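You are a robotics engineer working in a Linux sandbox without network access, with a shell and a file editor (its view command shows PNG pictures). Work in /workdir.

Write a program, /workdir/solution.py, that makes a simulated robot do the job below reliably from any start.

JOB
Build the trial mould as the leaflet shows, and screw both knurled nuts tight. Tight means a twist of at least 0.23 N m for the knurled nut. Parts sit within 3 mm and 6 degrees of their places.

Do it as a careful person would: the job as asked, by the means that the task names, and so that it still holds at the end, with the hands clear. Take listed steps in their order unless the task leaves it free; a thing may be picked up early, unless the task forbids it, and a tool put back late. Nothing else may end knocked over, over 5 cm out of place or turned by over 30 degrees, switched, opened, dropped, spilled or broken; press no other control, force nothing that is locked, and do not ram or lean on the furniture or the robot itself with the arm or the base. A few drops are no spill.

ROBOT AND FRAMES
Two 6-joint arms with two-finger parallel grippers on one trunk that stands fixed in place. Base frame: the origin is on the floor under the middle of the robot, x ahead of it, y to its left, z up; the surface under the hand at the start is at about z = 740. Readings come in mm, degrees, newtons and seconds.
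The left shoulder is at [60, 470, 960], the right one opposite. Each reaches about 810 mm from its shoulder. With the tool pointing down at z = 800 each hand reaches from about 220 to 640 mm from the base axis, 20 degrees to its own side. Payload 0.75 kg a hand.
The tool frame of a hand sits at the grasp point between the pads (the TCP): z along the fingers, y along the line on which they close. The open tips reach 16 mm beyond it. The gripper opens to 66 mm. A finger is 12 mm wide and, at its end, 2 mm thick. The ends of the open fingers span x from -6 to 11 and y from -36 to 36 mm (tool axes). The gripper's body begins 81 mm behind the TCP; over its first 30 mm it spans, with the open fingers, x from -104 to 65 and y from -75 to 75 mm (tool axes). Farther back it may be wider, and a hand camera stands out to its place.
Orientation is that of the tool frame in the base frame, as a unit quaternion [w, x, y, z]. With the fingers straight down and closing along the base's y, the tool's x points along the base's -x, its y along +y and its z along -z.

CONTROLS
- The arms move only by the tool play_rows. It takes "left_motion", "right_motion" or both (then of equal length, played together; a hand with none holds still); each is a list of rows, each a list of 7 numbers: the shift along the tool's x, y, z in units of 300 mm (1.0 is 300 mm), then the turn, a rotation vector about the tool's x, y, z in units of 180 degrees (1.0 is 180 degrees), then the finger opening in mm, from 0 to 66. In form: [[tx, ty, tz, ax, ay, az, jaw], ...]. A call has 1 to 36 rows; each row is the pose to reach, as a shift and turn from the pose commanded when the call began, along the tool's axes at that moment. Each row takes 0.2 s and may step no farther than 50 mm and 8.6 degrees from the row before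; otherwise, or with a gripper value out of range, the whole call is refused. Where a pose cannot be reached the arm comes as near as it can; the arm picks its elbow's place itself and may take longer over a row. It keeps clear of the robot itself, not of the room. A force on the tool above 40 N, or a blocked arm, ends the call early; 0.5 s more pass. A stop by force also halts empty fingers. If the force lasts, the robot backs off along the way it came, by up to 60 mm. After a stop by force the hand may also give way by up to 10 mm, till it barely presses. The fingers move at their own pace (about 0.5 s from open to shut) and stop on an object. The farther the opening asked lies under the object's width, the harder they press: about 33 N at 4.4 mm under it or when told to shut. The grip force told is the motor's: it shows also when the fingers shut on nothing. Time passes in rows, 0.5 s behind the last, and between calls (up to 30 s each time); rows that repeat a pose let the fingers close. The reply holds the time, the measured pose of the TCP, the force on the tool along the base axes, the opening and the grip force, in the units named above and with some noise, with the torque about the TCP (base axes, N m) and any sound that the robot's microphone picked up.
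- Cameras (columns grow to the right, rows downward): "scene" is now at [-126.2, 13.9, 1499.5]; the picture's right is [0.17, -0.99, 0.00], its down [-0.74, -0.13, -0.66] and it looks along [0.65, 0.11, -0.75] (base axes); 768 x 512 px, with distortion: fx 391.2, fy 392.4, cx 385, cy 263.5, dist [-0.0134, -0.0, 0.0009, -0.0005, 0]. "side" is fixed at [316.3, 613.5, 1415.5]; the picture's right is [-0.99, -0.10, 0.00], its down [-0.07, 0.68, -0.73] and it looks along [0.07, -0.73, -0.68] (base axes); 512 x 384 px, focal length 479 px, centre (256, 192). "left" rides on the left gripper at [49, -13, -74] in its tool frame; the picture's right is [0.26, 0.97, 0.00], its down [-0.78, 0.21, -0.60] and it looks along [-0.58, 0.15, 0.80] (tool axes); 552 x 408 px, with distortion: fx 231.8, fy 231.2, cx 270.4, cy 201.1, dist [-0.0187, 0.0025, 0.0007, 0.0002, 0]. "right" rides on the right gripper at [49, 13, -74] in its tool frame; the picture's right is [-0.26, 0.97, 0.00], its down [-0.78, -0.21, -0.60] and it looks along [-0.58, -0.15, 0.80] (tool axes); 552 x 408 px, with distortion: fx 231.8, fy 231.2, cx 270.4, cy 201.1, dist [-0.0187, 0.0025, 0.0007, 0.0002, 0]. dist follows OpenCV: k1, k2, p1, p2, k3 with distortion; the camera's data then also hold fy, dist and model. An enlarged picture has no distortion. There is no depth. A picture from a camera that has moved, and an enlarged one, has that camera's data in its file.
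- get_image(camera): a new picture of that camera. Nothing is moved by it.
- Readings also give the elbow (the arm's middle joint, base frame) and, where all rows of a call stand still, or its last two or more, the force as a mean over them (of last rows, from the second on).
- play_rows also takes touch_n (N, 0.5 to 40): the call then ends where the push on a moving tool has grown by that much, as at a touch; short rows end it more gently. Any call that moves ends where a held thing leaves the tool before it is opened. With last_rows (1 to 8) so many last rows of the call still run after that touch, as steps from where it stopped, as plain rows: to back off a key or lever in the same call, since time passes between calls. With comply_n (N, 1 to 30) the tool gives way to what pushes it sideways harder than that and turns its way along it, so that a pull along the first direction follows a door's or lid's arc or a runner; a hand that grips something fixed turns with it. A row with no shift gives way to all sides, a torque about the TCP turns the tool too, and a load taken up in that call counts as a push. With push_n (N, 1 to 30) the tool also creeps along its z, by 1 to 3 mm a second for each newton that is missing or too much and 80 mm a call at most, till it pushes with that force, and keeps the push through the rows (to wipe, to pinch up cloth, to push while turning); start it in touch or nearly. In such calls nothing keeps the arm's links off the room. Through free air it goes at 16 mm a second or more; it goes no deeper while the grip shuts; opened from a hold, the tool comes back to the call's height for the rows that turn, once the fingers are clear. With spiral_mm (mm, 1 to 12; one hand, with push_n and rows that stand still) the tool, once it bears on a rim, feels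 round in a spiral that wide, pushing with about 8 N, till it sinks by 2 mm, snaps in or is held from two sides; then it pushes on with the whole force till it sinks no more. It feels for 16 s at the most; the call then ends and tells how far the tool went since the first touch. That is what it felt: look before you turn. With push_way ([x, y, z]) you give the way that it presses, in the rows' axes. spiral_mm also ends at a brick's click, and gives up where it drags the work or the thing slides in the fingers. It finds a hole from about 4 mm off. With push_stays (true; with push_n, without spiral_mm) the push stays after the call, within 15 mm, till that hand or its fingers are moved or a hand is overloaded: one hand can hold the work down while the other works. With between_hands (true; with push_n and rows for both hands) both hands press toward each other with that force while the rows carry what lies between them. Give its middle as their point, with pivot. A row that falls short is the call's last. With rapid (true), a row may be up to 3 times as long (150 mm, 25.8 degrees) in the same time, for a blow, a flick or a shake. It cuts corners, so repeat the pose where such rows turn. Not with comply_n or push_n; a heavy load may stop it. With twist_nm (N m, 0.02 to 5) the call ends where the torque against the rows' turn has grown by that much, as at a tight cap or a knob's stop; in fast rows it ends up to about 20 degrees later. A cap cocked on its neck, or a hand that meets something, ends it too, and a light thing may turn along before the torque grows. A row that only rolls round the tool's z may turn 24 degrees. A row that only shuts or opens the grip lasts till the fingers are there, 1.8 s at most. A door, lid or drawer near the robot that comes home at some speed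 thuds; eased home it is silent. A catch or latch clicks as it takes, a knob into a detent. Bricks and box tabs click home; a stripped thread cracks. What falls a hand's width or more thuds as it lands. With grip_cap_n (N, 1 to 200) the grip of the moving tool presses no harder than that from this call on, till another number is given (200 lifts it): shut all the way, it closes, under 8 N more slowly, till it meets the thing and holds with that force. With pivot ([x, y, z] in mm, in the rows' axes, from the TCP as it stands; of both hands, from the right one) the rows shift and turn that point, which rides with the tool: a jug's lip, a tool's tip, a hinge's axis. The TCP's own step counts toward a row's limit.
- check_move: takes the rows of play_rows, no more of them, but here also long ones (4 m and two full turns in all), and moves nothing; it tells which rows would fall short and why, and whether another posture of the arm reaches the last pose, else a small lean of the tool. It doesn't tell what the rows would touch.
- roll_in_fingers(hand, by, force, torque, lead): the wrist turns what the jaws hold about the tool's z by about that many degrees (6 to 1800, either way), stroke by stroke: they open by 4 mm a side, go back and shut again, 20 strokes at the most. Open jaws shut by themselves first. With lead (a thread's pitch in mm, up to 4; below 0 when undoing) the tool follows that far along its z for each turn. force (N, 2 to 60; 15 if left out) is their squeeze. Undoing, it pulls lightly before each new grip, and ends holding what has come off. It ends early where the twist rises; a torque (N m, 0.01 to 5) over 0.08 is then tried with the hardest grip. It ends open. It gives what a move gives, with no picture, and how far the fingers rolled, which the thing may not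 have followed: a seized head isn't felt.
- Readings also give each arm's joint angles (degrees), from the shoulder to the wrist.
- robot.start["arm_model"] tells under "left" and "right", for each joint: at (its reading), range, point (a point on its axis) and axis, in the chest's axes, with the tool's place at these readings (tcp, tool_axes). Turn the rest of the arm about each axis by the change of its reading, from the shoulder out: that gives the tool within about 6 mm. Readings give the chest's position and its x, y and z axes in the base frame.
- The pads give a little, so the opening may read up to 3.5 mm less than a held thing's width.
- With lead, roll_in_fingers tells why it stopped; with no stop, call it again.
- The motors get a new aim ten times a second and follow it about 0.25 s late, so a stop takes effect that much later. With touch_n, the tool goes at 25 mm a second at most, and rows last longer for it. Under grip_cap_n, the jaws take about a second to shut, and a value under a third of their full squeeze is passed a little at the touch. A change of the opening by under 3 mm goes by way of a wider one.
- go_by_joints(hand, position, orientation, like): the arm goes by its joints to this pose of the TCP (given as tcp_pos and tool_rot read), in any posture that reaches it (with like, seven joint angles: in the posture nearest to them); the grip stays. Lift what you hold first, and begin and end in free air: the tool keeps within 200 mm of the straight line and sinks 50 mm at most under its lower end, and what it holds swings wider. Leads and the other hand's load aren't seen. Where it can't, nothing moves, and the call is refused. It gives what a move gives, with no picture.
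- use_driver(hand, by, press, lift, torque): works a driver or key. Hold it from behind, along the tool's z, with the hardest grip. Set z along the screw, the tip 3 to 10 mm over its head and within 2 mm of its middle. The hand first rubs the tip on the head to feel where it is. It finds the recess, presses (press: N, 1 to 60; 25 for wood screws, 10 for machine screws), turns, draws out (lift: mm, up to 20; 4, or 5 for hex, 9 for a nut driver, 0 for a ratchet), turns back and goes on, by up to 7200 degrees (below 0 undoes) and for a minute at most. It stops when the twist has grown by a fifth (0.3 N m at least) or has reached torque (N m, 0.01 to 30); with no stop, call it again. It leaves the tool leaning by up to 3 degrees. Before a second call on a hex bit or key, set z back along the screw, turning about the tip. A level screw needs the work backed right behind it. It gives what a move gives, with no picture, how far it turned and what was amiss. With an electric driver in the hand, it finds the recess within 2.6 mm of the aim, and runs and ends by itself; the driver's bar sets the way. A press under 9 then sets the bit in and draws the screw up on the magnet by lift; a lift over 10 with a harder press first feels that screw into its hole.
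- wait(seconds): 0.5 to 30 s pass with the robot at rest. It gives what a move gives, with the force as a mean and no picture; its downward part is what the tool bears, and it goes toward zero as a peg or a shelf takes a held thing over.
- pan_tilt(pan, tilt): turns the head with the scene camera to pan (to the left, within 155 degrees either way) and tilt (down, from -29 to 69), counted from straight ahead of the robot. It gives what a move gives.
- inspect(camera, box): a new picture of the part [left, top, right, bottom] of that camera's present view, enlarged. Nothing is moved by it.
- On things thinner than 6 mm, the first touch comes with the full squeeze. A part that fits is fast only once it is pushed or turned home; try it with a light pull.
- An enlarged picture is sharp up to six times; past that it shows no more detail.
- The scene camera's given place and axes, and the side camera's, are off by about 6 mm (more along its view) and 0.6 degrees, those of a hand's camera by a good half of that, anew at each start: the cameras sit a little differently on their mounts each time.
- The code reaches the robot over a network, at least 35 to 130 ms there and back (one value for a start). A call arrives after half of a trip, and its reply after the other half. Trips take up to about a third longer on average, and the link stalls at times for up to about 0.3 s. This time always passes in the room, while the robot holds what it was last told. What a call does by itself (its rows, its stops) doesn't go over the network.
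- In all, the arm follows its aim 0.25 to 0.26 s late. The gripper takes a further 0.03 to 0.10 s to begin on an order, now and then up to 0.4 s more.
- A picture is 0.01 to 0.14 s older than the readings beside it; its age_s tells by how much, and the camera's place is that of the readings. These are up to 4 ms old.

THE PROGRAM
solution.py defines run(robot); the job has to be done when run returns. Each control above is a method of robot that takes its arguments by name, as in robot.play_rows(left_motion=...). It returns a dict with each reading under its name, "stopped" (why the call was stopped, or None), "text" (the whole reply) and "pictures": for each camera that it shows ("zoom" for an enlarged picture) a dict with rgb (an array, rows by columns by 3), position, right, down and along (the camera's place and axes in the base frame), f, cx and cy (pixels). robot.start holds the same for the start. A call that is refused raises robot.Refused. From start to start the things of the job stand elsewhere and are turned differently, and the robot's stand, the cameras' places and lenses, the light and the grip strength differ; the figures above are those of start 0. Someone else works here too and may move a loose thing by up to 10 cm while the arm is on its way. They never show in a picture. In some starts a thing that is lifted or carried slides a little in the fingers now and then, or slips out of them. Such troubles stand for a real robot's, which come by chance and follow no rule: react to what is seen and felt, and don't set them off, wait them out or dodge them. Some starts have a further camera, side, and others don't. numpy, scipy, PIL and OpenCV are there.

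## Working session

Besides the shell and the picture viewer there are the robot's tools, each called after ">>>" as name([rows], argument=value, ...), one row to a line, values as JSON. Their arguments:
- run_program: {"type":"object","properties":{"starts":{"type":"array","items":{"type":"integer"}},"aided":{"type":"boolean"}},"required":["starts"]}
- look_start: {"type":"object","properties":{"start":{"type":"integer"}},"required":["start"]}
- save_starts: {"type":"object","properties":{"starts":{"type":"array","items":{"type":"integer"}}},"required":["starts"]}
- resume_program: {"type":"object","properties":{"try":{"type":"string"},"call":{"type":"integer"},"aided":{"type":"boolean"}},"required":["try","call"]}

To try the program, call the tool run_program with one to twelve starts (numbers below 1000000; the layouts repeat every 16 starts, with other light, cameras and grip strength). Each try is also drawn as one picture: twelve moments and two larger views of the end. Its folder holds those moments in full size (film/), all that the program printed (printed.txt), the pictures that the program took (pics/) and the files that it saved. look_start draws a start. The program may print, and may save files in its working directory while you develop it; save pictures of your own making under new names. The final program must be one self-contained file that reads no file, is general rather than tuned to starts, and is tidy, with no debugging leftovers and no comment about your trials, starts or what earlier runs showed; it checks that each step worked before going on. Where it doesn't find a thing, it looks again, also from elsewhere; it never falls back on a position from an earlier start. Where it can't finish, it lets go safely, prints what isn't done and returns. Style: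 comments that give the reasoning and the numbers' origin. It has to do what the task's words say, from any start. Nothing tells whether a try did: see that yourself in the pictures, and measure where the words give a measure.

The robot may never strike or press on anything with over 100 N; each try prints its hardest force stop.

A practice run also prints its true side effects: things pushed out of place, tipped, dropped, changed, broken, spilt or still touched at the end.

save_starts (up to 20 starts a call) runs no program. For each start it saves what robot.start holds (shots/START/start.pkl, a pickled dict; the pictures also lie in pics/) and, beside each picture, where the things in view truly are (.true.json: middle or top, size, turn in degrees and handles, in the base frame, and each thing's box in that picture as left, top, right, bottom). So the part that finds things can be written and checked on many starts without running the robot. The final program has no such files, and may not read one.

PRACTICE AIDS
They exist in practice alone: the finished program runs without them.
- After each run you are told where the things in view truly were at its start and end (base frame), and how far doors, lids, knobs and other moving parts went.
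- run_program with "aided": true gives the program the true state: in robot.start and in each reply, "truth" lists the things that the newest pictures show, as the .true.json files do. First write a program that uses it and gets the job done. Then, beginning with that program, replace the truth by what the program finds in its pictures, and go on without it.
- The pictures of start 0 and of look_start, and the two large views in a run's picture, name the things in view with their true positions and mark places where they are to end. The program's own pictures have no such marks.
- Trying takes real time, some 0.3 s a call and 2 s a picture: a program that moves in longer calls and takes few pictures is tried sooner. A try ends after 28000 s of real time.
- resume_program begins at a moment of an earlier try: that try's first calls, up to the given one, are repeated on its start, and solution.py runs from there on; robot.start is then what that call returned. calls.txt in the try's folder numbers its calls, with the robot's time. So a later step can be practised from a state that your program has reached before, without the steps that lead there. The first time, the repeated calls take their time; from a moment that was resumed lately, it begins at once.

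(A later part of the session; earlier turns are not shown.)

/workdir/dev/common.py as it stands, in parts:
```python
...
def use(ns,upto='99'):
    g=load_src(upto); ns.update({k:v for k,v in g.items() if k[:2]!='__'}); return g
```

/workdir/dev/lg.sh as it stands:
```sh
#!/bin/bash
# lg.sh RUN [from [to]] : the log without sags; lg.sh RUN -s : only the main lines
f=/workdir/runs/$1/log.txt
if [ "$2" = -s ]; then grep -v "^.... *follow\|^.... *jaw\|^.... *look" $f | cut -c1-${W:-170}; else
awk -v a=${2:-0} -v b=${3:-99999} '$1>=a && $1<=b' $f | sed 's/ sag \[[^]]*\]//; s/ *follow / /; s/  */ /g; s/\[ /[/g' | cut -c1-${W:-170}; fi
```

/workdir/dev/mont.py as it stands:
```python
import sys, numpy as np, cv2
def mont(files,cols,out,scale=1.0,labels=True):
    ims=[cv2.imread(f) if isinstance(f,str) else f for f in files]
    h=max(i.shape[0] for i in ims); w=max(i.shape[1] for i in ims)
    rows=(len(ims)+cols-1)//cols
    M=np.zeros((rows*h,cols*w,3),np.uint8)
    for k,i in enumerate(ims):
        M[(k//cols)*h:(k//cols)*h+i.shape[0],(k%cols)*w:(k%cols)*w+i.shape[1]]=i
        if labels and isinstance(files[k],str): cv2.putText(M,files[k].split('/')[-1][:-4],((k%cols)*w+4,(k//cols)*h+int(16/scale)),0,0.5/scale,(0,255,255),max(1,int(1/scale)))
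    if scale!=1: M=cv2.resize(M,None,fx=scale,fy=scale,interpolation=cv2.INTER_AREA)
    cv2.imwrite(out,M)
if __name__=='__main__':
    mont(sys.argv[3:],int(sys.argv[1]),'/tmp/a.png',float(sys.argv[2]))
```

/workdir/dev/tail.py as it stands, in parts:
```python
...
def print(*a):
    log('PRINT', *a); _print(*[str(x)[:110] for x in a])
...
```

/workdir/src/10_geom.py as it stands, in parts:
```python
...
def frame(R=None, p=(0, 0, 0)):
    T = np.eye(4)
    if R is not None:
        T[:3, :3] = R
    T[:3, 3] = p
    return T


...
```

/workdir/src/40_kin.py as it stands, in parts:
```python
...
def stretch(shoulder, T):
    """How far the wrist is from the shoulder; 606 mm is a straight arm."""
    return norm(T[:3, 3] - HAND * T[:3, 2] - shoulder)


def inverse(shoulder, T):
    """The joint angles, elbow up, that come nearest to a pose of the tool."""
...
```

```bash
cd /workdir; W=170 dev/lg.sh 044_start126 380 430 | head -80; cat src/42_hand.py
```

```text
 380 r 6 to [509. -250. 858.] miss [-1.3 0.5 -0.9 0.1 0. 0.1] F [0.8 1.3 1.3] w 29.5
 381 look r innov [0.2 0.2 -0.3 0.1 -0. 0. ] grip [-0.1 -0.1 0.3 0. 0.3 -0.1] held 0.72/174 ca86/107 BA70/238 nu67/45 nu77/72 bu81/100 bu83/76 sp66/33 EJ62/15 RI69/55 CO7
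 382 r 6 to [510. -251. 851.] miss [0.4 0.2 -0.8 -0.1 -0.1 0.1] F [0.8 0.9 1.9] w 29.5
 383 look r innov [-0. -0.1 0.1 -0. -0. 0. ] grip [0.2 0.3 -0.3 -0.4 0. 0.2] held 0.77/171 ca88/105 BA70/249 nu59/44 nu74/69 bu81/106 bu82/77 sp67/21 EJ62/15 RI84/42 CO76
 384 r 4 to [510. -251. 842.] miss [-0.3 -0.1 -0.1 0.1 -0.1 0. ] F [0.7 0. 1.4] w 29.5
 385 r 4 to [510. -251. 834.] miss [-0.2 0.1 0.5 0. 0. -0. ] F [1.3 0.9 1.5] w 29.5
 386 r 4 to [510. -251. 828.] miss [-0.1 0. 3.3 0. 0. 0. ] F [2.8 2.4 8.3] w 29.5
 386 sunk insert from [0.1 -0.1 23.2] short 0.0 [-0.5 -0. -0.3 0. 0.3 -0.1]
 387 r 1 to [510. -251. 828.] miss [-0.1 -0. 0.1 0. -0. -0. ] F [4.7 2.8 1.4] w 29.5
 388 jaw 39.5 -> 39.5 0.0 moved [0.2 -0.5 0. -0.1 -0.1 0.1]
 389 r 5 to [510. -252. 862.] miss [0.5 -0.1 -1.2 -0.1 0.1 -0.1] F [-0.4 0.3 -3.8] w 39.5
 390 look r innov [-0.1 -0. 0. -0.1 0.1 -0. ] grip ca87/111 BA70/232 nu64/26 nu77/65 bu82/99 bu84/72 sp66/38 EJ57/34 RI87/37 CO75/303 IN76/116
 390 on pins 72 [-0.3 -0.2 0.3 0. -0.1 -0.2]
 390 CARRY cavity to [340. -20.] lean 0>0
 390 PICK left cavity tilt 24 at [579.7 109.4 761.5]
 391 r 14 to [264. -514. 1064.] miss [-1. 2.4 5.4 -0.4 -1.2 -0.1] F [4.2 -0.6 2.5] w 39.5
 392 l 19 to [580. 109. 776.] miss [-5.4 -0.5 -6.6 0.3 0.5 -0.8] F [1.3 -0.7 1.5] w 66.0
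 393 look l innov [-1.7 1.4 -0.2 0.3 0.3 0.3] grip ca86/313 BA89/15 bu82/32
 394 l 6 to [586. 109. 767.] miss [-1.7 1.3 -5.7 0.5 0.6 0.2] F [-1.7 1.3 2.5] w 66.0
 395 l 6 to [588. 109. 771.] miss [0.6 0.8 -1. 0. 0. -0.1] F [1.4 -1.1 2.7] w 66.0
 396 l 5 to [588. 108. 759.] miss [-0.2 -0.3 5.3 -0.4 -0.4 0.1] F [-3.4 2.2 2.3] w 66.0
 396 PRINT Looking again: the left arm fell short.
 396 SURVEY []
 397 l 4 to [586. 110. 811.] miss [-2.6 1.3 -9.2 0.2 0.2 -0.5] F [5.4 -2.7 -3.2] w 66.0
 399 l 17 to [270. 519. 1067.] miss [1.5 -2. 7.2 -0. -1.8 0.2] F [4.4 0.9 2.4] w 66.0
 401 surveyed [] []
 401 CARRY cavity to [340. -20.] lean 0>0
 401 PICK left cavity tilt 24 at [579.8 110.3 761.5]
 402 l 19 to [584. 108. 780.] miss [-3. -0.9 -3.2 0.2 0. -0.6] F [0.7 0.3 2. ] w 66.0
 403 look l innov [0.3 0.2 -0.3 0. -0. -0.2] grip ca87/278 BA88/12 bu81/32
 404 l 6 to [586. 110. 766.] miss [-2.4 2.7 -6.3 0.3 0.5 0.2] F [-1.2 1.5 2.6] w 66.0
 405 l 6 to [586. 111. 766.] miss [-2.1 3.7 -6.4 0.4 0.6 0.1] F [-11.8 7.2 2.5] w 66.0
 406 l 6 to [586. 108. 770.] miss [-1.7 1.1 -2.1 0.1 0.6 -0.1] F [-7.7 4.8 2.6] w 66.0
 407 l 6 to [586. 107. 771.] miss [-1.6 -0.5 -1.9 0. 0.3 -0.2] F [-10.3 5.7 2.6] w 66.0
 408 l 5 to [588. 107. 764.] miss [1.4 0.1 10.4 -0.1 -0.7 0.1] F [-11.1 6.3 2.3] w 66.0
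 408 PRINT Looking again: the left arm fell short.
 408 SURVEY []
 409 l 3 to [587. 107. 813.] miss [-1.5 0.1 -7.1 0. 0.2 -0.3] F [1.8 -1.1 -2.7] w 66.0
 411 l 17 to [269. 522. 1072.] miss [0. 0.3 12.1 0.4 -1.2 0.8] F [-0.5 0.4 -3. ] w 66.0
 413 surveyed [] []
 413 CARRY cavity to [340. -20.] lean 0>0
 413 PICK left cavity tilt 24 at [579.8 110.2 761.5]
 414 l 19 to [589. 109. 782.] miss [2.8 0. -2. 0. -0.4 -0.3] F [0.9 -0.9 2.1] w 66.0
 415 look l innov [0.9 -0.2 0. -0.2 -0.1 0.1] grip ca28/249 bu23/32
 415 PRINT Looking again: not where it was: cavity.
 415 SURVEY ['cavity']
 416 l 19 to [272. 523. 1070.] miss [3.7 1.5 10. 0.5 -1.8 0.6] F [4.6 0.5 2.2] w 66.0
 418 find cavity 0.90 [580.4 107.5 740. ] 0
 418 find cavity 0.00 None None
 418 find cavity 0.90 [580.4 107.5 740. ] 0
 418 find cavity 0.00 None None
 418 find askew cavity 0.00 None None
 419 l 15 to [319. 94. 904.] miss [1.2 -4.8 -1.2 -0.1 -0.1 0.2] F [-4. 5.6 -0.3] w 66.0
 420 look l innov [-0.6 0.1 0.1 0.1 0. -0.2] grip BA62/150 ri87/69 bl86/63 nu71/20 EJ66/37 RI79/38 RI72/23 CO79/119 IN65/41 IN64/44
 420 find cavity 0.00 None None
 420 find askew cavity 0.00 None None
 421 l 15 to [268. 522. 1067.] miss [-0.2 0.8 7.4 0.2 -1. 0. ] F [3.7 0.3 1.9] w 66.0
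 422 r 15 to [305. -88. 907.] miss [0.1 1.2 -3.4 -0.6 0.4 0.1] F [-3.8 -6.8 -0.9] w 65.9
 423 look r innov [0.1 -0.2 -0.1 -0.1 -0. -0.1] grip BA91/110 ri86/76 nu82/56 nu85/57 bu85/75 sp60/71 EJ68/78 SP63/13 RI85/29 RI76/27 CO89/121 IN68/69 IN74/30
 423 find cavity 0.85 [579.8 106.5 740. ] 0
 423 find cavity 0.00 None None
 423 find askew cavity 0.00 None None
 424 r 15 to [261. -517. 1062.] miss [-3.3 -0.4 4. -0.4 -1. 0.1] F [3.6 -0.4 1.6] w 65.9
 425 l 14 to [415. 176. 899.] miss [-0.2 -2.1 -6.1 0.5 0.5 0. ] F [-5.2 4.1 -0.5] w 66.0
 426 look l innov [-0. -0.2 -0. -0.1 0. -0. ] grip ri86/135
 426 find cavity 0.23 [618.6 98.9 740. ] 0
 426 find askew cavity 0.30 [565.6 149.9 771.6] 88
 427 l 14 to [268. 523. 1064.] miss [-0.9 1.6 4. 0.2 -1.2 0.1] F [4.8 0. 1.8] w 66.0
 428 r 14 to [402. -173. 901.] miss [-3.6 -2.1 -8.4 -0.3 0.5 0.1] F [-5.6 -4.6 -1.2] w 65.9
 429 look r innov [-0. 0. 0.3 0.1 0. -0. ] grip BA71/148 ri84/121 bl87/72 nu81/63 nu73/55 bu71/65 bu69/25 sp68/120 EJ74/70 RI82/29 CO77/146 IN60/73 IN59/65
 429 find cavity 0.00 None None
 429 find askew cavity 0.00 None None
 430 r 14 to [264. -518. 1063.] miss [-0.3 -0.6 4.8 -0.3 -0.6 0.1] F [4.1 -1. 2.4] w 65.9


# The gripper in its tool frame, measured in the cameras' pictures; a finger's y
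# counts from its pad. The pads' middle lies 2.5 mm off the TCP along x.
TIP, PAD_X = 16.5, 2.5
WEDGE = np.vstack([rectangle(-17, 15.3, 4, 20.9, -24.8), rectangle(-2.7, 7.9, 0, 0.2, TIP)])
FINGER = [np.vstack([rectangle(-17, 15.3, 1, 21, -24.8), rectangle(-3.5, 8.5, 0, 2, TIP)]),
          np.vstack([rectangle(-25, 22, 2, 27, -45), rectangle(-17, 17, 1, 22, -24.8)]),
          box(-25, 22, 2, 27, -81, -45)]
OUTLINES = {s: Shape([WEDGE * (1, s, 1)]) for s in BOTH}
FINGERS = {s: Shape([block * (1, s, 1) for block in FINGER]) for s in BOTH}
PALM = Shape([box(-23, 23, -75, 75, -111, -81),          # the fingers' rail
              box(23, 66, -28, 28, -100, -70),           # the camera
              box(-104, -23, -32, 32, -145, -97),        # the housing opposite
              box(-40, 35, -38, 38, -HAND - 30, -111)])


def gripper(tool, opening, margin=1.5):
    """The two fingers and, last, the palm."""
    return [Body(FINGERS[s], tool @ upright(0, s * opening / 2, 0), margin)
            for s in BOTH] + [Body(PALM, tool, margin)]


def skin(blocks, step):
    """Points about step mm apart on the faces of these blocks."""
    points = []
    for c in blocks:
        u, v, w = np.meshgrid(*[np.linspace(0, 1, int(norm(c[k] - c[0]) / step) + 2)
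                                for k in (1, 3, 4)])
        outer = (u % 1 == 0) | (v % 1 == 0) | (w % 1 == 0)
        u, v, w = u[outer], v[outer], w[outer]
        ring = np.c_[(1 - u) * (1 - v), u * (1 - v), u * v, (1 - u) * v]
        points.append(np.c_[ring * (1 - w[:, None]), ring * w[:, None]] @ c)
    return np.vstack(points)


# The palm is taken as 4 mm larger, so that it keeps off the table too.
FINGER_SKIN = skin(FINGER, 5)
PALM_SKIN = skin([c + 4 * np.sign(c - c.mean(0)) for c in PALM.solids], 8)


def gripper_skin(opening):
    finger = FINGER_SKIN + (0, opening / 2, 0)
    return np.vstack([finger, finger * (1, -1, 1), PALM_SKIN])


def tool_at(point, yaw, tilt):
    """The tool's pose that has its pads, 4 mm behind the tips, straight over a
    point and the tips' lowest corner level with it. The fingers close along
    the y axis turned by yaw, and are tilted about that line."""
    R = turn(2, yaw) @ turn(1, tilt) @ DOWN
    pad = R @ (PAD_X, 0, TIP - 4)
    lowest = min((R @ (PAD_X + s * 6, 0, TIP))[2] for s in BOTH)
    return frame(R, point - np.r_[pad[:2], lowest])


class Calibration:
    """Where a tool truly is, given where it is read.

    The difference is taken as a Gaussian process: an offset of each joint, part
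    fixed, part changing slowly with posture and part growing with the load, and
    a rigid offset between the robot's frame and that of the head's pictures.
    Every look of the hand's camera at known parts adds a sample.
    """

    FIXED = np.array([1.2, 1.0, 1.0, 2.5, 4.0, 2.0])        # degrees per joint
    CHANGING = np.array([0.12, 0.3, 0.24, 0.2, 0.4, 0.16])
    OVER = np.array([60.0, 45, 45, 60, 45, 180])            # degrees of posture
    PER_NEWTON = np.array([0.01, 0.06, 0.06, 0.04, 0.06, 0.01])
    RIGID = np.r_[6, 6, 1, np.radians([0.35, 0.35, 0.3])]
    IN_TOOL = np.r_[0.6, 0.6, 0.6, np.radians([0.15, 0.15, 0.15])]
    SCATTER = np.diag(np.r_[0.3, 0.3, 0.3, np.radians([0.12, 0.12, 0.12])] ** 2)
    KEPT = 40                                               # samples

    def __init__(self, shoulder):
        self.shoulder = shoulder
        self.load = 0.0
        self.samples, self.offsets, self.noises = [], [], []
        self.weights, self.residual = np.zeros((0, 0)), np.zeros(6)
        # The joints' offsets turn the tool by degrees, but shift it by no more
        # than some 6 mm in the middle of the bench.
        J = jacobian(shoulder, inverse(shoulder, frame(DOWN, (500, shoulder[1] / 8, 850))))[:3]
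        self.fixed = np.linalg.cholesky(np.linalg.inv(np.diag(self.FIXED ** -2) + J.T @ J / 36))

    def describe(self, read):
        """The posture, and the offset's basis: its steady and changing parts."""
        q = inverse(self.shoulder, read)
        J = jacobian(self.shoulder, q)
        rigid = np.eye(6)
        rigid[:3, 3:] = np.cross(np.eye(3), read[:3, 3] - (480, 0, TABLE)).T
        return q, np.hstack([J @ self.fixed, J * self.PER_NEWTON * self.load, rigid * self.RIGID,
                             np.kron(np.eye(2), read[:3, :3]) * self.IN_TOOL]), J * self.CHANGING

    def kernel(self, a, b):
        near = np.exp(-0.5 * (((a[0] - b[0]) / self.OVER) ** 2).sum())
        return a[1] @ b[1].T + near * a[2] @ b[2].T

    def add(self, read, true, covariance):
        for kept, new in ((self.samples, self.describe(read)), (self.offsets, gap(read, true)),
                          (self.noises, covariance + self.SCATTER)):
            kept[:] = kept[1 - self.KEPT:] + [new]
        K = np.block([[self.kernel(a, b) for b in self.samples] for a in self.samples])
        self.weights = np.linalg.inv(K + block_diag(*self.noises))
        # The moves that follow a look count on exactly what it saw.
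        self.residual = gap(read, true) - self.offset(read)[0]

    def offset(self, read):
        """The expected offset at this reading, and its covariance."""
        here = self.describe(read)
        k = np.hstack([np.zeros((6, 0))] + [self.kernel(here, s) for s in self.samples])
        gain = k @ self.weights
        return gain @ np.ravel(self.offsets), self.kernel(here, here) - gain @ k.T + self.SCATTER

    def true(self, read):
        return nudged(read, self.offset(read)[0] + self.residual, read[:3, 3])

    def reading(self, true):
        """The reading at which the tool is truly at this pose."""
        read = true
        for _ in range(3):
            read = nudged(true, -self.offset(read)[0] - self.residual, true[:3, 3])
        return read
```

```bash
cd /workdir; cat dev/common.py | head -40; cat dev/mk.py | head -80; sed -n 390,412p runs/044_start126/calls.txt | cut -c1-250
```

```text
import sys, os, json, glob, pickle, time
import numpy as np, cv2
np.set_printoptions(precision=2,suppress=True,linewidth=200)
sys.path.insert(0,'/workdir/dev')
from mont import mont
def load_src(upto='99'):
    g={}
    for f in sorted(glob.glob('/workdir/src/*.py')):
        if os.path.basename(f)[:2]<=upto: exec(compile(open(f).read(),f,'exec'),g)
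    return g
def load_pic(path):
    d=json.load(open(path[:-4]+'.json'))
    d={k:(np.array(v) if isinstance(v,list) else v) for k,v in d.items()}
    d['rgb']=cv2.imread(path)[:,:,::-1].copy(); return d
KIND={'mould base plate':'base','ejector plate':'ejector','core plate':'core','cavity plate':'cavity','riser block':'riser','return spring':'spring','copper insert':'insert','guide bush':'bush','sprue bush':'sprue','locating ring':'ring','knurled nut':'nut'}
D6=np.array([1,1,1,57.2958,57.2958,57.2958])
def use(ns,upto='99'):
    g=load_src(upto); ns.update({k:v for k,v in g.items() if k[:2]!='__'}); return g
# mk.py [run state]  -> builds solution.py with instrumentation, optionally resuming from a saved state
import sys,glob,base64,ast
s=''.join(open(f).read() for f in sorted(glob.glob('/workdir/src/*.py')))+'\n\n'+open('/workdir/dev/tail.py').read()
if len(sys.argv)>2:
    n=int(sys.argv[2]); s+='\nSTATE=%r; OFFSET=%d\n'%(base64.b64encode(open('/workdir/runs/%s/s%04d.z'%(sys.argv[1],n),'rb').read()),n)
ast.parse(s); open('/workdir/solution.py','w').write(s)
390 636.9 s get_image
391 641.5 s play_rows
392 646.0 s play_rows
393 646.1 s get_image
394 648.3 s play_rows
395 650.0 s play_rows
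396 651.7 s play_rows
397 653.3 s play_rows
398 654.1 s go_by_joints
399 658.2 s play_rows
400 658.3 s inspect
401 658.3 s inspect
402 663.9 s play_rows
403 663.9 s get_image
404 665.9 s play_rows
405 667.7 s play_rows
406 669.5 s play_rows
407 671.3 s play_rows
408 672.7 s play_rows
409 674.0 s play_rows
410 674.8 s go_by_joints
411 678.9 s play_rows
412 678.9 s inspect
```

```bash
cd /workdir; cat dev/tail.py; cat > /tmp/a.py <<'E'
import sys; sys.path.insert(0,'dev')
from common import *
use(globals())
start,REC,STATE,OFF=pickle.load(open('runs/044_start126/rec.pkl','rb'))
print(len(REC), type(REC[0]), OFF)
r=REC[395]
print(type(r), [type(x) for x in r] if isinstance(r,(tuple,list)) else r.keys())
E
python /tmp/a.py
```

```text
# ---- development instrumentation (not part of the final program)
import pickle, time, traceback, sys
np.set_printoptions(precision=1, suppress=True, linewidth=220)
D6 = np.array([1, 1, 1, 57.3, 57.3, 57.3])
LOGF = open('log.txt', 'w'); REC = []; COUNT = collections.Counter()
def log(*a):
    _print('%4d' % (len(REC) + OFFSET), *a, file=LOGF, flush=True)
def _draw(view, bodies, others, k=2):
    im = (255 * (view.rgb[:, :, ::-1] / 255.) ** 0.8).astype(np.uint8)
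    im = cv2.resize(im, None, fx=k, fy=k, interpolation=cv2.INTER_CUBIC)
    for b in bodies:
        t = Trace(view, b, others)
        if len(t):
            for (u, v), s in zip((t.pixels()[1] + 0.5) * k - 0.5, t.agreement()):
                cv2.circle(im, (int(round(u)), int(round(v))), 1 if k > 1 else 0, (0, 255, 0) if s > 0.5 else (255, 0, 255), -1)
    return im
class Spy:
    def __init__(self, robot):
        self.robot, self.start, self.Refused = robot, robot.start, robot.Refused
    def __getattr__(self, name):
        def call(**k):
            try:
                r = getattr(self.robot, name)(**k)
            except self.Refused as e:
                log('REFUSED', name, e); REC.append((name, k, str(e))); raise
            REC.append((name, k, r)); COUNT[name] += 1
            if name == 'roll_in_fingers' or r.get('stopped') or 'sound' in r['text'].lower():
                log(name, {a: b for a, b in k.items() if 'motion' not in a}, 'STOP', r.get('stopped'), '|', ' / '.join(l for l in r['text'].split('\n') if not l.startswith(('left_', 'right_', 'chest', 'head', 'time')))[:500])
            return r
        return call
def wrapm(cls, name):
    def deco(f):
        old = getattr(cls, name)
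        setattr(cls, name, lambda self, *a, **k: f(old, self, *a, **k))
    return deco
@wrapm(Eyes, 'look')
def _(old, self, arm, *a, **k):
    before = arm.tool; grip = arm.grip if arm.held else None; t0 = time.process_time()
    shown = old(self, arm, *a, **k)
    log('  look', arm.hand[0], 'innov', gap(before, arm.tool) * D6, 'grip', gap(grip, arm.grip) * D6 if arm.held else '',
        'held %.2f/%d' % agreement([arm.view], [arm.held], arm.in_view) if arm.held else '', ' '.join('%s%d/%d' % (p.kind[:2].upper() if p in self.bench.mould else p.kind[:2], 100 * s[0], s[1]) for p, s in shown.items()))
    cv2.imwrite('v%04d.jpg' % (len(REC) + OFFSET), _draw(arm.view, [b for b in arm.in_view if isinstance(b, Part)], arm.in_view))
    return shown
@wrapm(Arm, 'follow')
def _(old, self, path, *a, **k):
    sag = self.sag.copy()
    try:
        return old(self, path, *a, **k)
    finally:
        with np.printoptions(precision=2):
            log('    follow', self.hand[0], len(path), 'to', self.read[:3, 3].round(), 'miss', (gap(forward(self.shoulder, path[-1]), self.read) * D6).round(1), 'sag', sag, 'F', np.array(self.reply[self.hand + '_ft_force']), 'w', self.width)
@wrapm(Arm, 'stir')
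def _(old, self, r, d):
    b = self.read; old(self, r, d); log('  STIR', r, 'at %.1f' % ((self.calibration.true(b) @ self.grip)[2, 3] - TABLE), 'moved', gap(b, self.read) * D6)
@wrapm(Arm, 'peck')
def _(old, self, T, *a):
    old(self, T, *a); log('  PECK off', (gap(T, self.tool) * D6))
@wrapm(Hands, 'sink')
def _(old, self, arm, home, short):
    a = (gap(home, arm.tool @ arm.grip) * D6)[:3]
    old(self, arm, home, short); log('  sunk', arm.held.kind, 'from', a, 'short %.1f' % short, (gap(home, arm.tool @ arm.grip) * D6))
@wrapm(Eyes, 'height_on_pins')
def _(old, self, *a):
    share, part = old(self, *a); log('  on pins %.0f' % share, part and gap(self.bench.seat(self.bench.step), part.pose) * D6); return share, part
@wrapm(Overview, 'find')
def _(old, self, kind, *a, **k):
    m, p = old(self, kind, *a, **k)
    if len(REC) + OFFSET > 8 or m < 0.45: log('  find', kind, '%.2f' % m, p and p.place, p and round(lean_of(p.pose)))
    return m, p
@wrapm(Overview, 'find_askew')
def _(old, self, kind, *a, **k):
    m, p = old(self, kind, *a, **k); log('  find askew', kind, '%.2f' % m, p and p.middle, p and round(lean_of(p.pose))); return m, p
@wrapm(Job, 'survey')
def _(old, self):
    _save(self, 's%04d.z' % (len(REC) + OFFSET)); log('SURVEY', self.bench.lacking); before = list(self.bench.parts); old(self)
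    truth = [t for n, k, r in REC[-8:] if isinstance(r, dict) for t in r.get('truth', [])]
    def near(p):
        t = min((t for t in truth[::-1] if t['name'] == p.name), key=lambda t: norm(p.middle - t['centre']), default=None)
        return '%s lean %d/%s off %.0f' % (p.kind, lean_of(p.pose), t and t.get('tilt'), norm(p.middle - t['centre']) if t else -1)
    log('  surveyed', self.bench.lacking, [near(p) for p in self.bench.parts if p not in before])
_print = print
def print(*a):
    log('PRINT', *a); _print(*[str(x)[:110] for x in a])
@wrapm(Arm, 'set_jaw')
def _(old, self, w, **k):
    b = self.read; old(self, w, **k); log('    jaw', w, '->', self.width, self.reply[self.hand + '_gripper_force'], 'moved', gap(b, self.read) * D6)
for _n in ('pick', 'carry', 'tow', 'fit'):
    @wrapm(Hands, _n)
    def _(old, self, *a, _n=_n, **k):
        log(_n.upper(), *[x.kind if isinstance(x, (Part, Step)) else x.hand if isinstance(x, Arm) else
                          'tilt %d at %s' % (round(180 - lean_of(x.tool)), x.tool[:3, 3]) if isinstance(x, Hold) else
                          'to %s lean %d>%d' % (x.pose[:2, 3], lean_of(a[0].pose), lean_of(x.pose)) if isinstance(x, Shift) else '%d steps to %s %d' % (len(x.poses), x.poses[-1][:2, 3], yaw_of(x.poses[-1])) if isinstance(x, Tow) else x for x in a])
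        return old(self, *a, **k)
@wrapm(Hands, 'tighten')
def _(old, self, arm, idle):
    n = len(REC); r = old(self, arm, idle)
    log('  TIGHTEN', '%.2f' % r, 'idle %.2f' % idle, 'roll %.0f' % arm.q[5], ' '.join('%d' % (-100 * arm.read[:3, 2] @ x[2][arm.hand + '_wrist_torque']) for x in REC[n:])); return r
@wrapm(Eyes, 'lies_otherwise')
def _(old, self, part, *a):
    b = lean_of(part.pose); r = old(self, part, *a); log('  attitude', part.kind, r, '%d>%d' % (b, lean_of(part.pose))); return r
import io, base64, zlib
def _save(job, f):
    names = {id(v): k for k, v in globals().items() if isinstance(v, (type, Shape)) and getattr(v, '__module__', '') == Job.__module__}
    names.update({id(v): 'SHAPES["%s"]' % k for k, v in SHAPES.items()})
    class P(pickle.Pickler):
        def persistent_id(self, o):
            return 'SPY[0]' if isinstance(o, Spy) else 'None' if isinstance(o, (View, Trace)) or isinstance(o, dict) and 'rgb' in o else names.get(id(o))
    b = io.BytesIO(); P(b).dump(job); open(f, 'wb').write(zlib.compress(b.getvalue(), 1))
def _load(data):
    class U(pickle.Unpickler):
        def persistent_load(self, k): return eval(k)
    return U(io.BytesIO(zlib.decompress(data))).load()
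SPY = [None]; STATE = None; OFFSET = 0
@wrapm(Job, 'advance')
def _(old, self):
    if len(self.bench.mould) > STOP_AT: raise KeyError('stop')
    _save(self, 's%04d.z' % (len(REC) + OFFSET)); return old(self)
EXP = None; STOP_AT = 99
_run = run
def run(robot):
    SPY[0] = Spy(robot)
    try:
        if STATE:
            job = _load(base64.b64decode(STATE)); job.begun = True; job.bench.__dict__.setdefault('stuck', []); job.bench.__dict__.setdefault('decoys', {k: [] for k in KINDS}); job.bench.foreign[:105] = 130; [(p.__dict__.setdefault('strayed', False), p.__dict__.setdefault('askew', False), p.__dict__.setdefault('set_aside', 0)) for p in job.bench.parts]; [a.take(a.reply) for a in job.arms]; any(a.held for a in job.arms) and job.survey(); job.build(); job.finish()
        elif EXP:
            EXP(Job(SPY[0]))
        else:
            _run(SPY[0])
    except Exception:
        log('CRASH', ' < '.join('%s:%d' % (f.name, f.lineno) for f in traceback.extract_tb(sys.exc_info()[2])[::-1] if f.name not in ('_', '<lambda>')), repr(sys.exc_info()[1])); print(repr(sys.exc_info()[1])[:200])
    print(sum(COUNT.values()), 'calls', COUNT['get_image'] + COUNT['inspect'], 'pics cpu %.0f' % time.process_time())
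    pickle.dump((robot.start, REC, STATE, OFFSET), open('rec.pkl', 'wb'))
496 <class 'tuple'> 0
<class 'tuple'> [<class 'str'>, <class 'dict'>, <class 'dict'>]
```

```bash
cd /workdir; cat > /tmp/a.py <<'E'
import sys; sys.path.insert(0,'dev')
from common import *
use(globals())
start,REC,STATE,OFF=pickle.load(open('runs/044_start126/rec.pkl','rb'))
sh=np.array(start['arm_model']['left']['point'][1])+start['chest position']
for n in list(range(391,399))+list(range(401,409)):
    name,k,r=REC[n]
    if name!='play_rows' or 'left_motion' not in k: continue
    w,x,y,z=r['left_tool_rot']; T=frame(Rotation.from_quat([x,y,z,w]).as_matrix(), r['left_tcp_pos'])
    print(n+1,'stretch read %.1f'%stretch(sh,T), inverse(sh,T), [l for l in r['text'].split('\n') if 'reach' in l or 'short' in l])
E
python /tmp/a.py; grep -n "follow l" runs/044_start126/log.txt | awk -F'sag' '{print $1}' | tail -0; grep "^ 39[2-9]\|^ 40[2-9]" runs/044_start126/log.txt | grep follow | cut -c1-170
```

```text
392 stretch read 594.8 [-30.4   67.24  33.15 -14.94  69.63  57.2 ] []
394 stretch read 598.9 [-30.08  70.46  28.62 -14.96  70.59  56.9 ] []
395 stretch read 599.0 [-29.96  70.13  28.49 -15.17  70.45  57.36] []
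396 stretch read 597.2 [-29.94  70.33  30.64 -15.71  67.69  58.28] ['left hand out of reach, approached as far as the arm can: row 5 (row 5: joint 2 at its end (1 is at the shoulder); short by 4.0 mm and 0.0 degrees)']
397 stretch read 597.0 [-29.99  65.19  30.82 -14.88  72.72  56.64] []
399 stretch read 379.2 [  9.96 -25.65 113.74   3.56  94.17  15.08] []
402 stretch read 596.6 [-30.26  67.86  31.31 -15.01  70.09  57.55] []
404 stretch read 598.1 [-29.98  70.04  29.56 -15.18  70.04  57.2 ] []
405 stretch read 598.3 [-29.89  70.16  29.32 -15.15  70.3   57.32] []
406 stretch read 599.4 [-29.99  70.48  27.91 -15.36  71.2   57.26] []
407 stretch read 599.5 [-30.13  70.54  27.76 -15.29  71.01  57.27] []
408 stretch read 598.6 [-30.14  70.57  29.01 -15.24  69.14  57.74] ['left hand out of reach, approached as far as the arm can: row 4 (row 4: joint 2 at its end (1 is at the shoulder); short by 4.0 mm and 0.0 degrees)']
409 stretch read 599.4 [-30.2   66.38  27.96 -14.6   74.26  55.97] []
 392     follow l 19 to [580. 109. 776.] miss [-5.4 -0.5 -6.6  0.3  0.5 -0.8] sag [-0.11  0.75  0.68  0.19 -0.07 -0.2 ] F [ 1.3 -0.7  1.5] w 66.0
 394     follow l 6 to [586. 109. 767.] miss [-1.7  1.3 -5.7  0.5  0.6  0.2] sag [-0.19  0.66  1.23  0.15 -0.29  0.04] F [-1.7  1.3  2.5] w 66.0
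 395     follow l 6 to [588. 109. 771.] miss [ 0.6  0.8 -1.   0.   0.  -0.1] sag [-0.2   0.94  1.16  0.24 -0.17 -0.1 ] F [ 1.4 -1.1  2.7] w 66.0
 396     follow l 5 to [588. 108. 759.] miss [-0.2 -0.3  5.3 -0.4 -0.4  0.1] sag [-0.15  1.05  1.02  0.23 -0.11 -0.02] F [-3.4  2.2  2.3] w 66.0
 397     follow l 4 to [586. 110. 811.] miss [-2.6  1.3 -9.2  0.2  0.2 -0.5] sag [-0.15  1.05  1.02  0.23 -0.11 -0.02] F [ 5.4 -2.7 -3.2] w 66.0
 399     follow l 17 to [ 270.  519. 1067.] miss [ 1.5 -2.   7.2 -0.  -1.8  0.2] sag [-0.15  1.05  1.02  0.23 -0.11 -0.02] F [4.4 0.9 2.4] w 66.0
 402     follow l 19 to [584. 108. 780.] miss [-3.  -0.9 -3.2  0.2  0.  -0.6] sag [-0.23  0.78  0.79  0.12 -0.12 -0.15] F [0.7 0.3 2. ] w 66.0
 404     follow l 6 to [586. 110. 766.] miss [-2.4  2.7 -6.3  0.3  0.5  0.2] sag [-0.3   0.66  1.2   0.14 -0.34  0.01] F [-1.2  1.5  2.6] w 66.0
 405     follow l 6 to [586. 111. 766.] miss [-2.1  3.7 -6.4  0.4  0.6  0.1] sag [-0.26  0.45  2.2   0.11 -0.81  0.07] F [-11.8   7.2   2.5] w 66.0
 406     follow l 6 to [586. 108. 770.] miss [-1.7  1.1 -2.1  0.1  0.6 -0.1] sag [-0.16  0.31  3.07  0.09 -1.15  0.2 ] F [-7.7  4.8  2.6] w 66.0
 407     follow l 6 to [586. 107. 771.] miss [-1.6 -0.5 -1.9  0.   0.3 -0.2] sag [-0.12  0.32  3.23 -0.03 -1.05  0.29] F [-10.3   5.7   2.6] w 66.0
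 408     follow l 5 to [588. 107. 764.] miss [ 1.4  0.1 10.4 -0.1 -0.7  0.1] sag [-0.15  0.36  3.32 -0.12 -1.03  0.39] F [-11.1   6.3   2.3] w 66.0
 409     follow l 3 to [587. 107. 813.] miss [-1.5  0.1 -7.1  0.   0.2 -0.3] sag [-0.15  0.36  3.32 -0.12 -1.03  0.39] F [ 1.8 -1.1 -2.7] w 66.0
```

```bash
cd /workdir; cat > /tmp/a.py <<'E'
import sys; sys.path.insert(0,'dev')
from common import *
use(globals())
start,REC,STATE,OFF=pickle.load(open('runs/044_start126/rec.pkl','rb'))
m=start['arm_model']['left']
print(m['at'],m['range'])
for n in (391,393,394,395,403,404,405,406,407): print(n+1,REC[n][2]['left_joint angles'])
E
python /tmp/a.py; grep -h "out of reach\|fell short" runs/0[234]*/log.txt | cut -c1-120 | sort | uniq -c | sort -rn | head; grep -l "fell short" runs/*/log.txt
```

```text
[53.35, 23.67, 0.0, 70.97, 0.0, 86.69, 53.05] [[-175.0, 175.0], [-104.0, 70.0], [0.0, 0.0], [2.0, 178.0], [-175.0, 175.0], [-105.0, 126.0], [-175.0, 175.0]]
392 [30.4, 67.5, 0.0, 32.6, 14.8, 70.0, -57.1]
394 [30.1, 70.6, 0.0, 28.3, 15.0, 70.8, -57.0]
395 [30.0, 70.2, 0.0, 28.3, 15.2, 70.6, -57.4]
396 [30.0, 70.2, 0.0, 30.9, 15.7, 67.5, -58.3]
404 [30.0, 70.1, 0.0, 29.4, 15.0, 70.1, -57.1]
405 [29.9, 70.2, 0.0, 29.2, 15.0, 70.4, -57.3]
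406 [30.0, 70.4, 0.0, 28.1, 15.3, 71.0, -57.2]
407 [30.2, 70.5, 0.0, 27.9, 15.2, 70.9, -57.2]
408 [30.2, 70.8, 0.0, 28.6, 15.2, 69.4, -57.7]
      1  451 PRINT Looking again: the left arm fell short.
      1  408 PRINT Looking again: the left arm fell short.
      1  396 PRINT Looking again: the left arm fell short.
      1  350 PRINT Looking again: the right arm fell short.
      1  329 PRINT Looking again: the right arm fell short.
      1  308 PRINT Looking again: the right arm fell short.
      1  288 PRINT Looking again: the right arm fell short.
runs/027_start4/log.txt
runs/044_start126/log.txt
```

View /workdir/runs/044_start126/v0415.jpg

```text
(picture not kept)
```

```bash
cd /workdir; cat src/30_view.py | sed -n 95,292p
```

```text
                    xx * np.cos(a) ** 2 + xy * np.sin(2 * a) + yy * np.sin(a) ** 2, 0))
                    for a in np.arange(self.WAYS, dtype=np.float32) * np.pi / self.WAYS]
                maps = [np.maximum(across[i] - 1.5 * across[i - self.WAYS // 2], 0) ** 2
                        for i in range(self.WAYS)]
                maps = [m / (m + self.FAINT ** 2) for m in maps]
            else:
                disc = cv2.getStructuringElement(cv2.MORPH_ELLIPSE, (2 * slack + 1,) * 2)
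                maps = [cv2.GaussianBlur(cv2.dilate(m, disc), (0, 0), 0.6 * slack)
                        for m in self.edge_maps(0)]
            self._maps[slack] = np.array(maps)
        return self._maps[slack]

    def edge_score(self, uv, normals, slack):
        """How surely there are edges at uv that run across these normals."""
        way = np.rint(np.arctan2(normals[..., 1], normals[..., 0])
                      * self.WAYS / np.pi).astype(int) % self.WAYS
        at = np.clip(np.rint(uv).astype(int), 0, self.size - 1)
        return self.edge_maps(slack)[way, at[..., 1], at[..., 0]]

    def edges_near(self, uv, normals, reach):
        """Offsets along the normals, and strengths from 0 to 1, of the four
        clearest edges within reach pixels of each point."""
        steps = np.arange(-reach - 2, reach + 2.5, 1.0)
        along = np.c_[-normals[:, 1], normals[:, 0]]
        line = uv[:, None] + steps[:, None] * normals[:, None]
        profile = sum(self.colours(line + s * along[:, None]) for s in (-1.2, 0, 1.2)) / 3
        slope = np.sqrt(((profile[:, 2:] - profile[:, :-2]) ** 2).mean(2)) / 2
        a, b, c = slope[:, :-2], slope[:, 1:-1], slope[:, 2:]
        peak = np.where((b >= a) & (b > c), b, 0)
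        where = steps[2:-2] + np.clip((c - a) / (2 * (2 * b - a - c) + 1e-6), -0.5, 0.5)
        best = np.argsort(-peak, 1)[:, :4]
        peak = np.take_along_axis(peak, best, 1)
        # Sharpening leaves faint echoes beside a strong edge.
        sure = peak ** 2 / (peak ** 2 + self.FAINT ** 2 + (0.25 * peak[:, :1]) ** 2)
        return np.take_along_axis(where, best, 1), sure


def hidden_by(bodies, X, eye):
    """Which of the points X are hidden from eye by any of the bodies."""
    hidden = np.zeros(len(X), bool)
    if len(X):
        rays, lengths = unit(X - eye), norm(X - eye)
        for body in bodies:
            to = body.middle - eye
            ahead = np.clip(rays @ to, 0, lengths)
            near = norm(to - ahead[:, None] * rays) < body.shape.radius + body.margin + 1
            near &= ~hidden
            if near.any():
                back = inv(body.pose)
                hidden[near] = body.shape.hides(apply(back, X[near]), apply(back, eye),
                                                body.margin)
    return hidden


class Trace:
    """The edges of a body that a view should show, about 3 pixels apart."""

    def __init__(self, view, body, others):
        self.view, self.body = view, body
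        P, T = body.shape.edges(apply(inv(body.pose), view.eye))
        X = apply(body.pose, P)
        uv = view.project(X)
        length = norm(view.project(apply(body.pose, P + Shape.SPACING * T)) - uv)
        length = np.minimum(length, 3.0) * view.inside(uv, 4)
        keep = np.diff(np.floor(np.cumsum(length) / 3.0), prepend=0) > 0
        solid = Body(body.shape, body.pose)
        keep[keep] = ~hidden_by([solid] + [b for b in others if b is not body],
                                X[keep], view.eye)
        self.P, self.T = P[keep], T[keep]

    def __len__(self):
        return len(self.P)

    def pixels(self):
        """The samples' places in space and in the picture, and their normals."""
        X = apply(self.body.pose, self.P)
        uv = self.view.project(X)
        t = unit(self.view.project(apply(self.body.pose, self.P + 0.1 * self.T)) - uv)
        return X, uv, np.c_[t[:, 1], -t[:, 0]]

    def motion(self, about):
        """Pixels moved per mm and per radian of the body's motion: N x 2 x 6."""
        X, uv, _ = self.pixels()
        J = np.stack([(self.view.project(X + 0.05 * e) - uv) / 0.05 for e in np.eye(3)], -1)
        return np.concatenate([J, np.cross((X - about)[:, None], J)], -1)

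    def agreement(self):
        """For each sample, how surely the picture has an edge there."""
        if not len(self):
            return np.zeros(0)
        X, uv, normals = self.pixels()
        # A pixel's blur, and 0.3 mm for the chamfers that the shapes leave out.
        slack = np.hypot(0.9, 0.3 * self.view.scale(X))[:, None]
        where, sure = self.view.edges_near(uv, normals, int(2 * slack.max()) + 1)
        return (sure * np.exp(-0.5 * (where / slack) ** 4)).max(1)


def agreement(views, bodies, others):
    """The share of the bodies' edges that the views show, and their number."""
    found = np.concatenate([[]] + [Trace(v, b, others).agreement()
                                   for v in views for b in bodies])
    return (found.mean() if len(found) else 0.0), len(found)


class Free:
    """Bodies and views that a fit may move as one. spread is how far off they
    may be: three shifts (mm) and three turns (degrees) about a point, along
    the given axes; or a covariance of these, in mm and radians."""

    def __init__(self, members, about, spread, axes=np.eye(3)):
        self.members, self.about = members, np.array(about, float)
        if np.ndim(spread) == 2:
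            self.basis = np.linalg.cholesky(spread)
        else:
            self.basis = np.kron(np.eye(2), axes) * np.r_[spread[:3], np.radians(spread[3:])]
        self.moved = np.zeros(6)        # in units of the spread

    def sign(self, trace):
        return (any(m is trace.body for m in self.members)
                - any(m is trace.view for m in self.members))

    def move(self, by):
        self.moved += by
        step = self.basis @ by
        for member in self.members:
            member.pose = nudged(member.pose, step, self.about)
        self.about = self.about + step[:3]


def coarse_fit(traces, free, slack, tries=3000):
    """Moves free to where most edges agree, out of many poses drawn from
    within twice its spread; slack is the finest step, in pixels."""
    traces = [t for t in traces if len(t)]
    stride = max(1, sum(map(len, traces)) // 400)
    parts = []
    for t in traces:
        _, uv, normals = t.pixels()
        J = free.sign(t) * t.motion(free.about) @ free.basis
        parts.append((t.view, uv[::stride], normals[::stride], J[::stride]))
    if not parts:
        return
    travel = np.sqrt(np.mean(np.concatenate([J for *_, J in parts]) ** 2, (0, 1)) * 2).max()
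    random = np.random.default_rng(0)
    best, width = np.zeros((1, 6)), 2.0
    # Each round keeps the best few, and looks closer around them.
    while True:
        loose = max(slack, min(int(width * travel / 8), 8))
        poses = best[np.arange(tries) % len(best)] + random.uniform(-width, width, (tries, 6))
        poses[:len(best)] = best
        score = sum(view.edge_score(uv + np.einsum("nik,tk->tni", J, poses), normals,
                                    loose).sum(1) for view, uv, normals, J in parts)
        score = score / sum(len(uv) for _, uv, *_ in parts) - 0.002 * (poses ** 2).sum(1)
        best = poses[np.argsort(-score)[:12]]
        if width * travel < 3 * slack:
            break
        width /= 2.5
    free.move(best[0])


def fine_fit(pairs, frees, others, slack=1.5):
    """Least squares on the edges of the (view, body) pairs, which lie within
    about slack mm of their places. Returns the spread that is left, as a
    covariance in units of the frees' own."""
    unknowns = 6 * len(frees)
    weight = np.eye(unknowns)
    for mm in (slack, slack / 2, slack / 4, 0.2):
        traces = [t for t in (Trace(v, b, others) for v, b in pairs) if len(t)]
        if not traces:
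            break
        rows, wheres, sures, widths, noises = [], [], [], [], []
        for t in traces:
            X, uv, normals = t.pixels()
            scale = t.view.scale(X)
            width = np.hypot(0.7, mm * scale)
            where, sure = t.view.edges_near(uv, normals, int(2.5 * np.median(width)) + 2)
            J = np.zeros((len(t), unknowns))
            for i, free in enumerate(frees):
                if free.sign(t):
                    J[:, 6 * i:6 * i + 6] = free.sign(t) * np.einsum(
                        "ni,nik->nk", normals, t.motion(free.about)) @ free.basis
            rows.append(J), wheres.append(where), sures.append(sure), widths.append(width)
            # Neighbouring samples err alike, so each counts as a coarse one.
            noises.append(np.hypot(1.0, 0.4 * scale))
        J, where, sure = np.vstack(rows), np.vstack(wheres), np.vstack(sures)
        width, noise = np.concatenate(widths)[:, None], np.concatenate(noises)
        moved = np.concatenate([f.moved for f in frees])
        step = np.zeros(unknowns)
        for _ in range(8):
            # Each edge found pulls by its chance of being the true one.
            chance = sure * np.exp(-0.5 * ((where - (J @ step)[:, None]) / width) ** 2)
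            total = chance.sum(1) + 1e-9
            aim = (chance * where).sum(1) / total
            w = total / (total + 0.3) / noise ** 2
            weight = (J.T * w) @ J + np.eye(unknowns)
            step = np.linalg.solve(weight, (J.T * w) @ aim - moved)
        for i, free in enumerate(frees):
            free.move(step[6 * i:6 * i + 6])
    return np.linalg.inv(weight)
```

```bash
cd /workdir; cat > /tmp/a.py <<'E'
import sys; sys.path.insert(0,'dev')
from common import *
use(globals())
start,REC,STATE,OFF=pickle.load(open('runs/044_start126/rec.pkl','rb'))
for n in (391,392,401,402,413,414,415):
    r=REC[n][2]
    p=r['pictures'].get('left') if r.get('pictures') else None
    print(n+1,REC[n][0],r.get('left_tcp_pos'),r.get('left_joint angles'), p and (p['position'],p.get('age_s')), [ (t['centre']) for t in r.get('truth',[]) if 'cavity' in t['name']])
print(REC[414][2].keys())
E
python /tmp/a.py
```

```text
392 play_rows [579.5, 109.2, 776.5] [30.4, 67.5, 0.0, 32.6, 14.8, 70.0, -57.1] None [[586.0, 106.0, 750.0]]
393 get_image None None (array([560. , 176.6, 832.9]), 0.043) [[586.0, 106.0, 750.0]]
402 play_rows [583.8, 108.0, 780.1] [30.3, 67.9, 0.0, 31.3, 15.0, 70.1, -57.5] None [[586.0, 106.0, 750.0]]
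403 get_image None None (array([563.6, 176.4, 834.7]), 0.029) [[586.0, 106.0, 750.0]]
414 play_rows [589.3, 108.7, 781.6] [30.0, 69.4, 0.0, 28.0, 14.8, 71.4, -57.1] None [[586.0, 106.0, 750.0]]
415 get_image None None (array([568.7, 176.9, 837.2]), 0.037) [[586.0, 106.0, 750.0]]
416 play_rows [271.7, 523.1, 1069.9] [-10.2, -25.3, 0.0, 112.9, -4.3, 94.5, -14.9] None [[586.0, 106.0, 750.0]]
dict_keys(['stopped', 'text', 'taken', 'truth', 'pictures'])
```

```bash
cd /workdir; python -c "
import cv2,numpy as np
a=[cv2.resize(cv2.imread('runs/044_start126/v%04d.jpg'%n),None,fx=.6,fy=.6) for n in (393,403,415)]
cv2.imwrite('/tmp/s.png',np.hstack(a))"; grep "^ 41[0-6]" runs/044_start126/log.txt | cut -c1-220
```

```text
 411     follow l 17 to [ 269.  522. 1072.] miss [ 0.   0.3 12.1  0.4 -1.2  0.8] sag [-0.15  0.36  3.32 -0.12 -1.03  0.39] F [-0.5  0.4 -3. ] w 66.0
 413   surveyed [] []
 413 CARRY cavity to [340. -20.] lean 0>0
 413 PICK left cavity tilt 24 at [579.8 110.2 761.5]
 414     follow l 19 to [589. 109. 782.] miss [ 2.8  0.  -2.   0.  -0.4 -0.3] sag [-0.16  0.15  2.78 -0.09 -0.63  0.17] F [ 0.9 -0.9  2.1] w 66.0
 415   look l innov [ 0.9 -0.2  0.  -0.2 -0.1  0.1] grip   ca28/249 bu23/32
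 415 PRINT Looking again: not where it was: cavity.
 415 SURVEY ['cavity']
 416     follow l 19 to [ 272.  523. 1070.] miss [ 3.7  1.5 10.   0.5 -1.8  0.6] sag [-0.13  0.5   2.19 -0.04 -0.46  0.23] F [4.6 0.5 2.2] w 66.0
```

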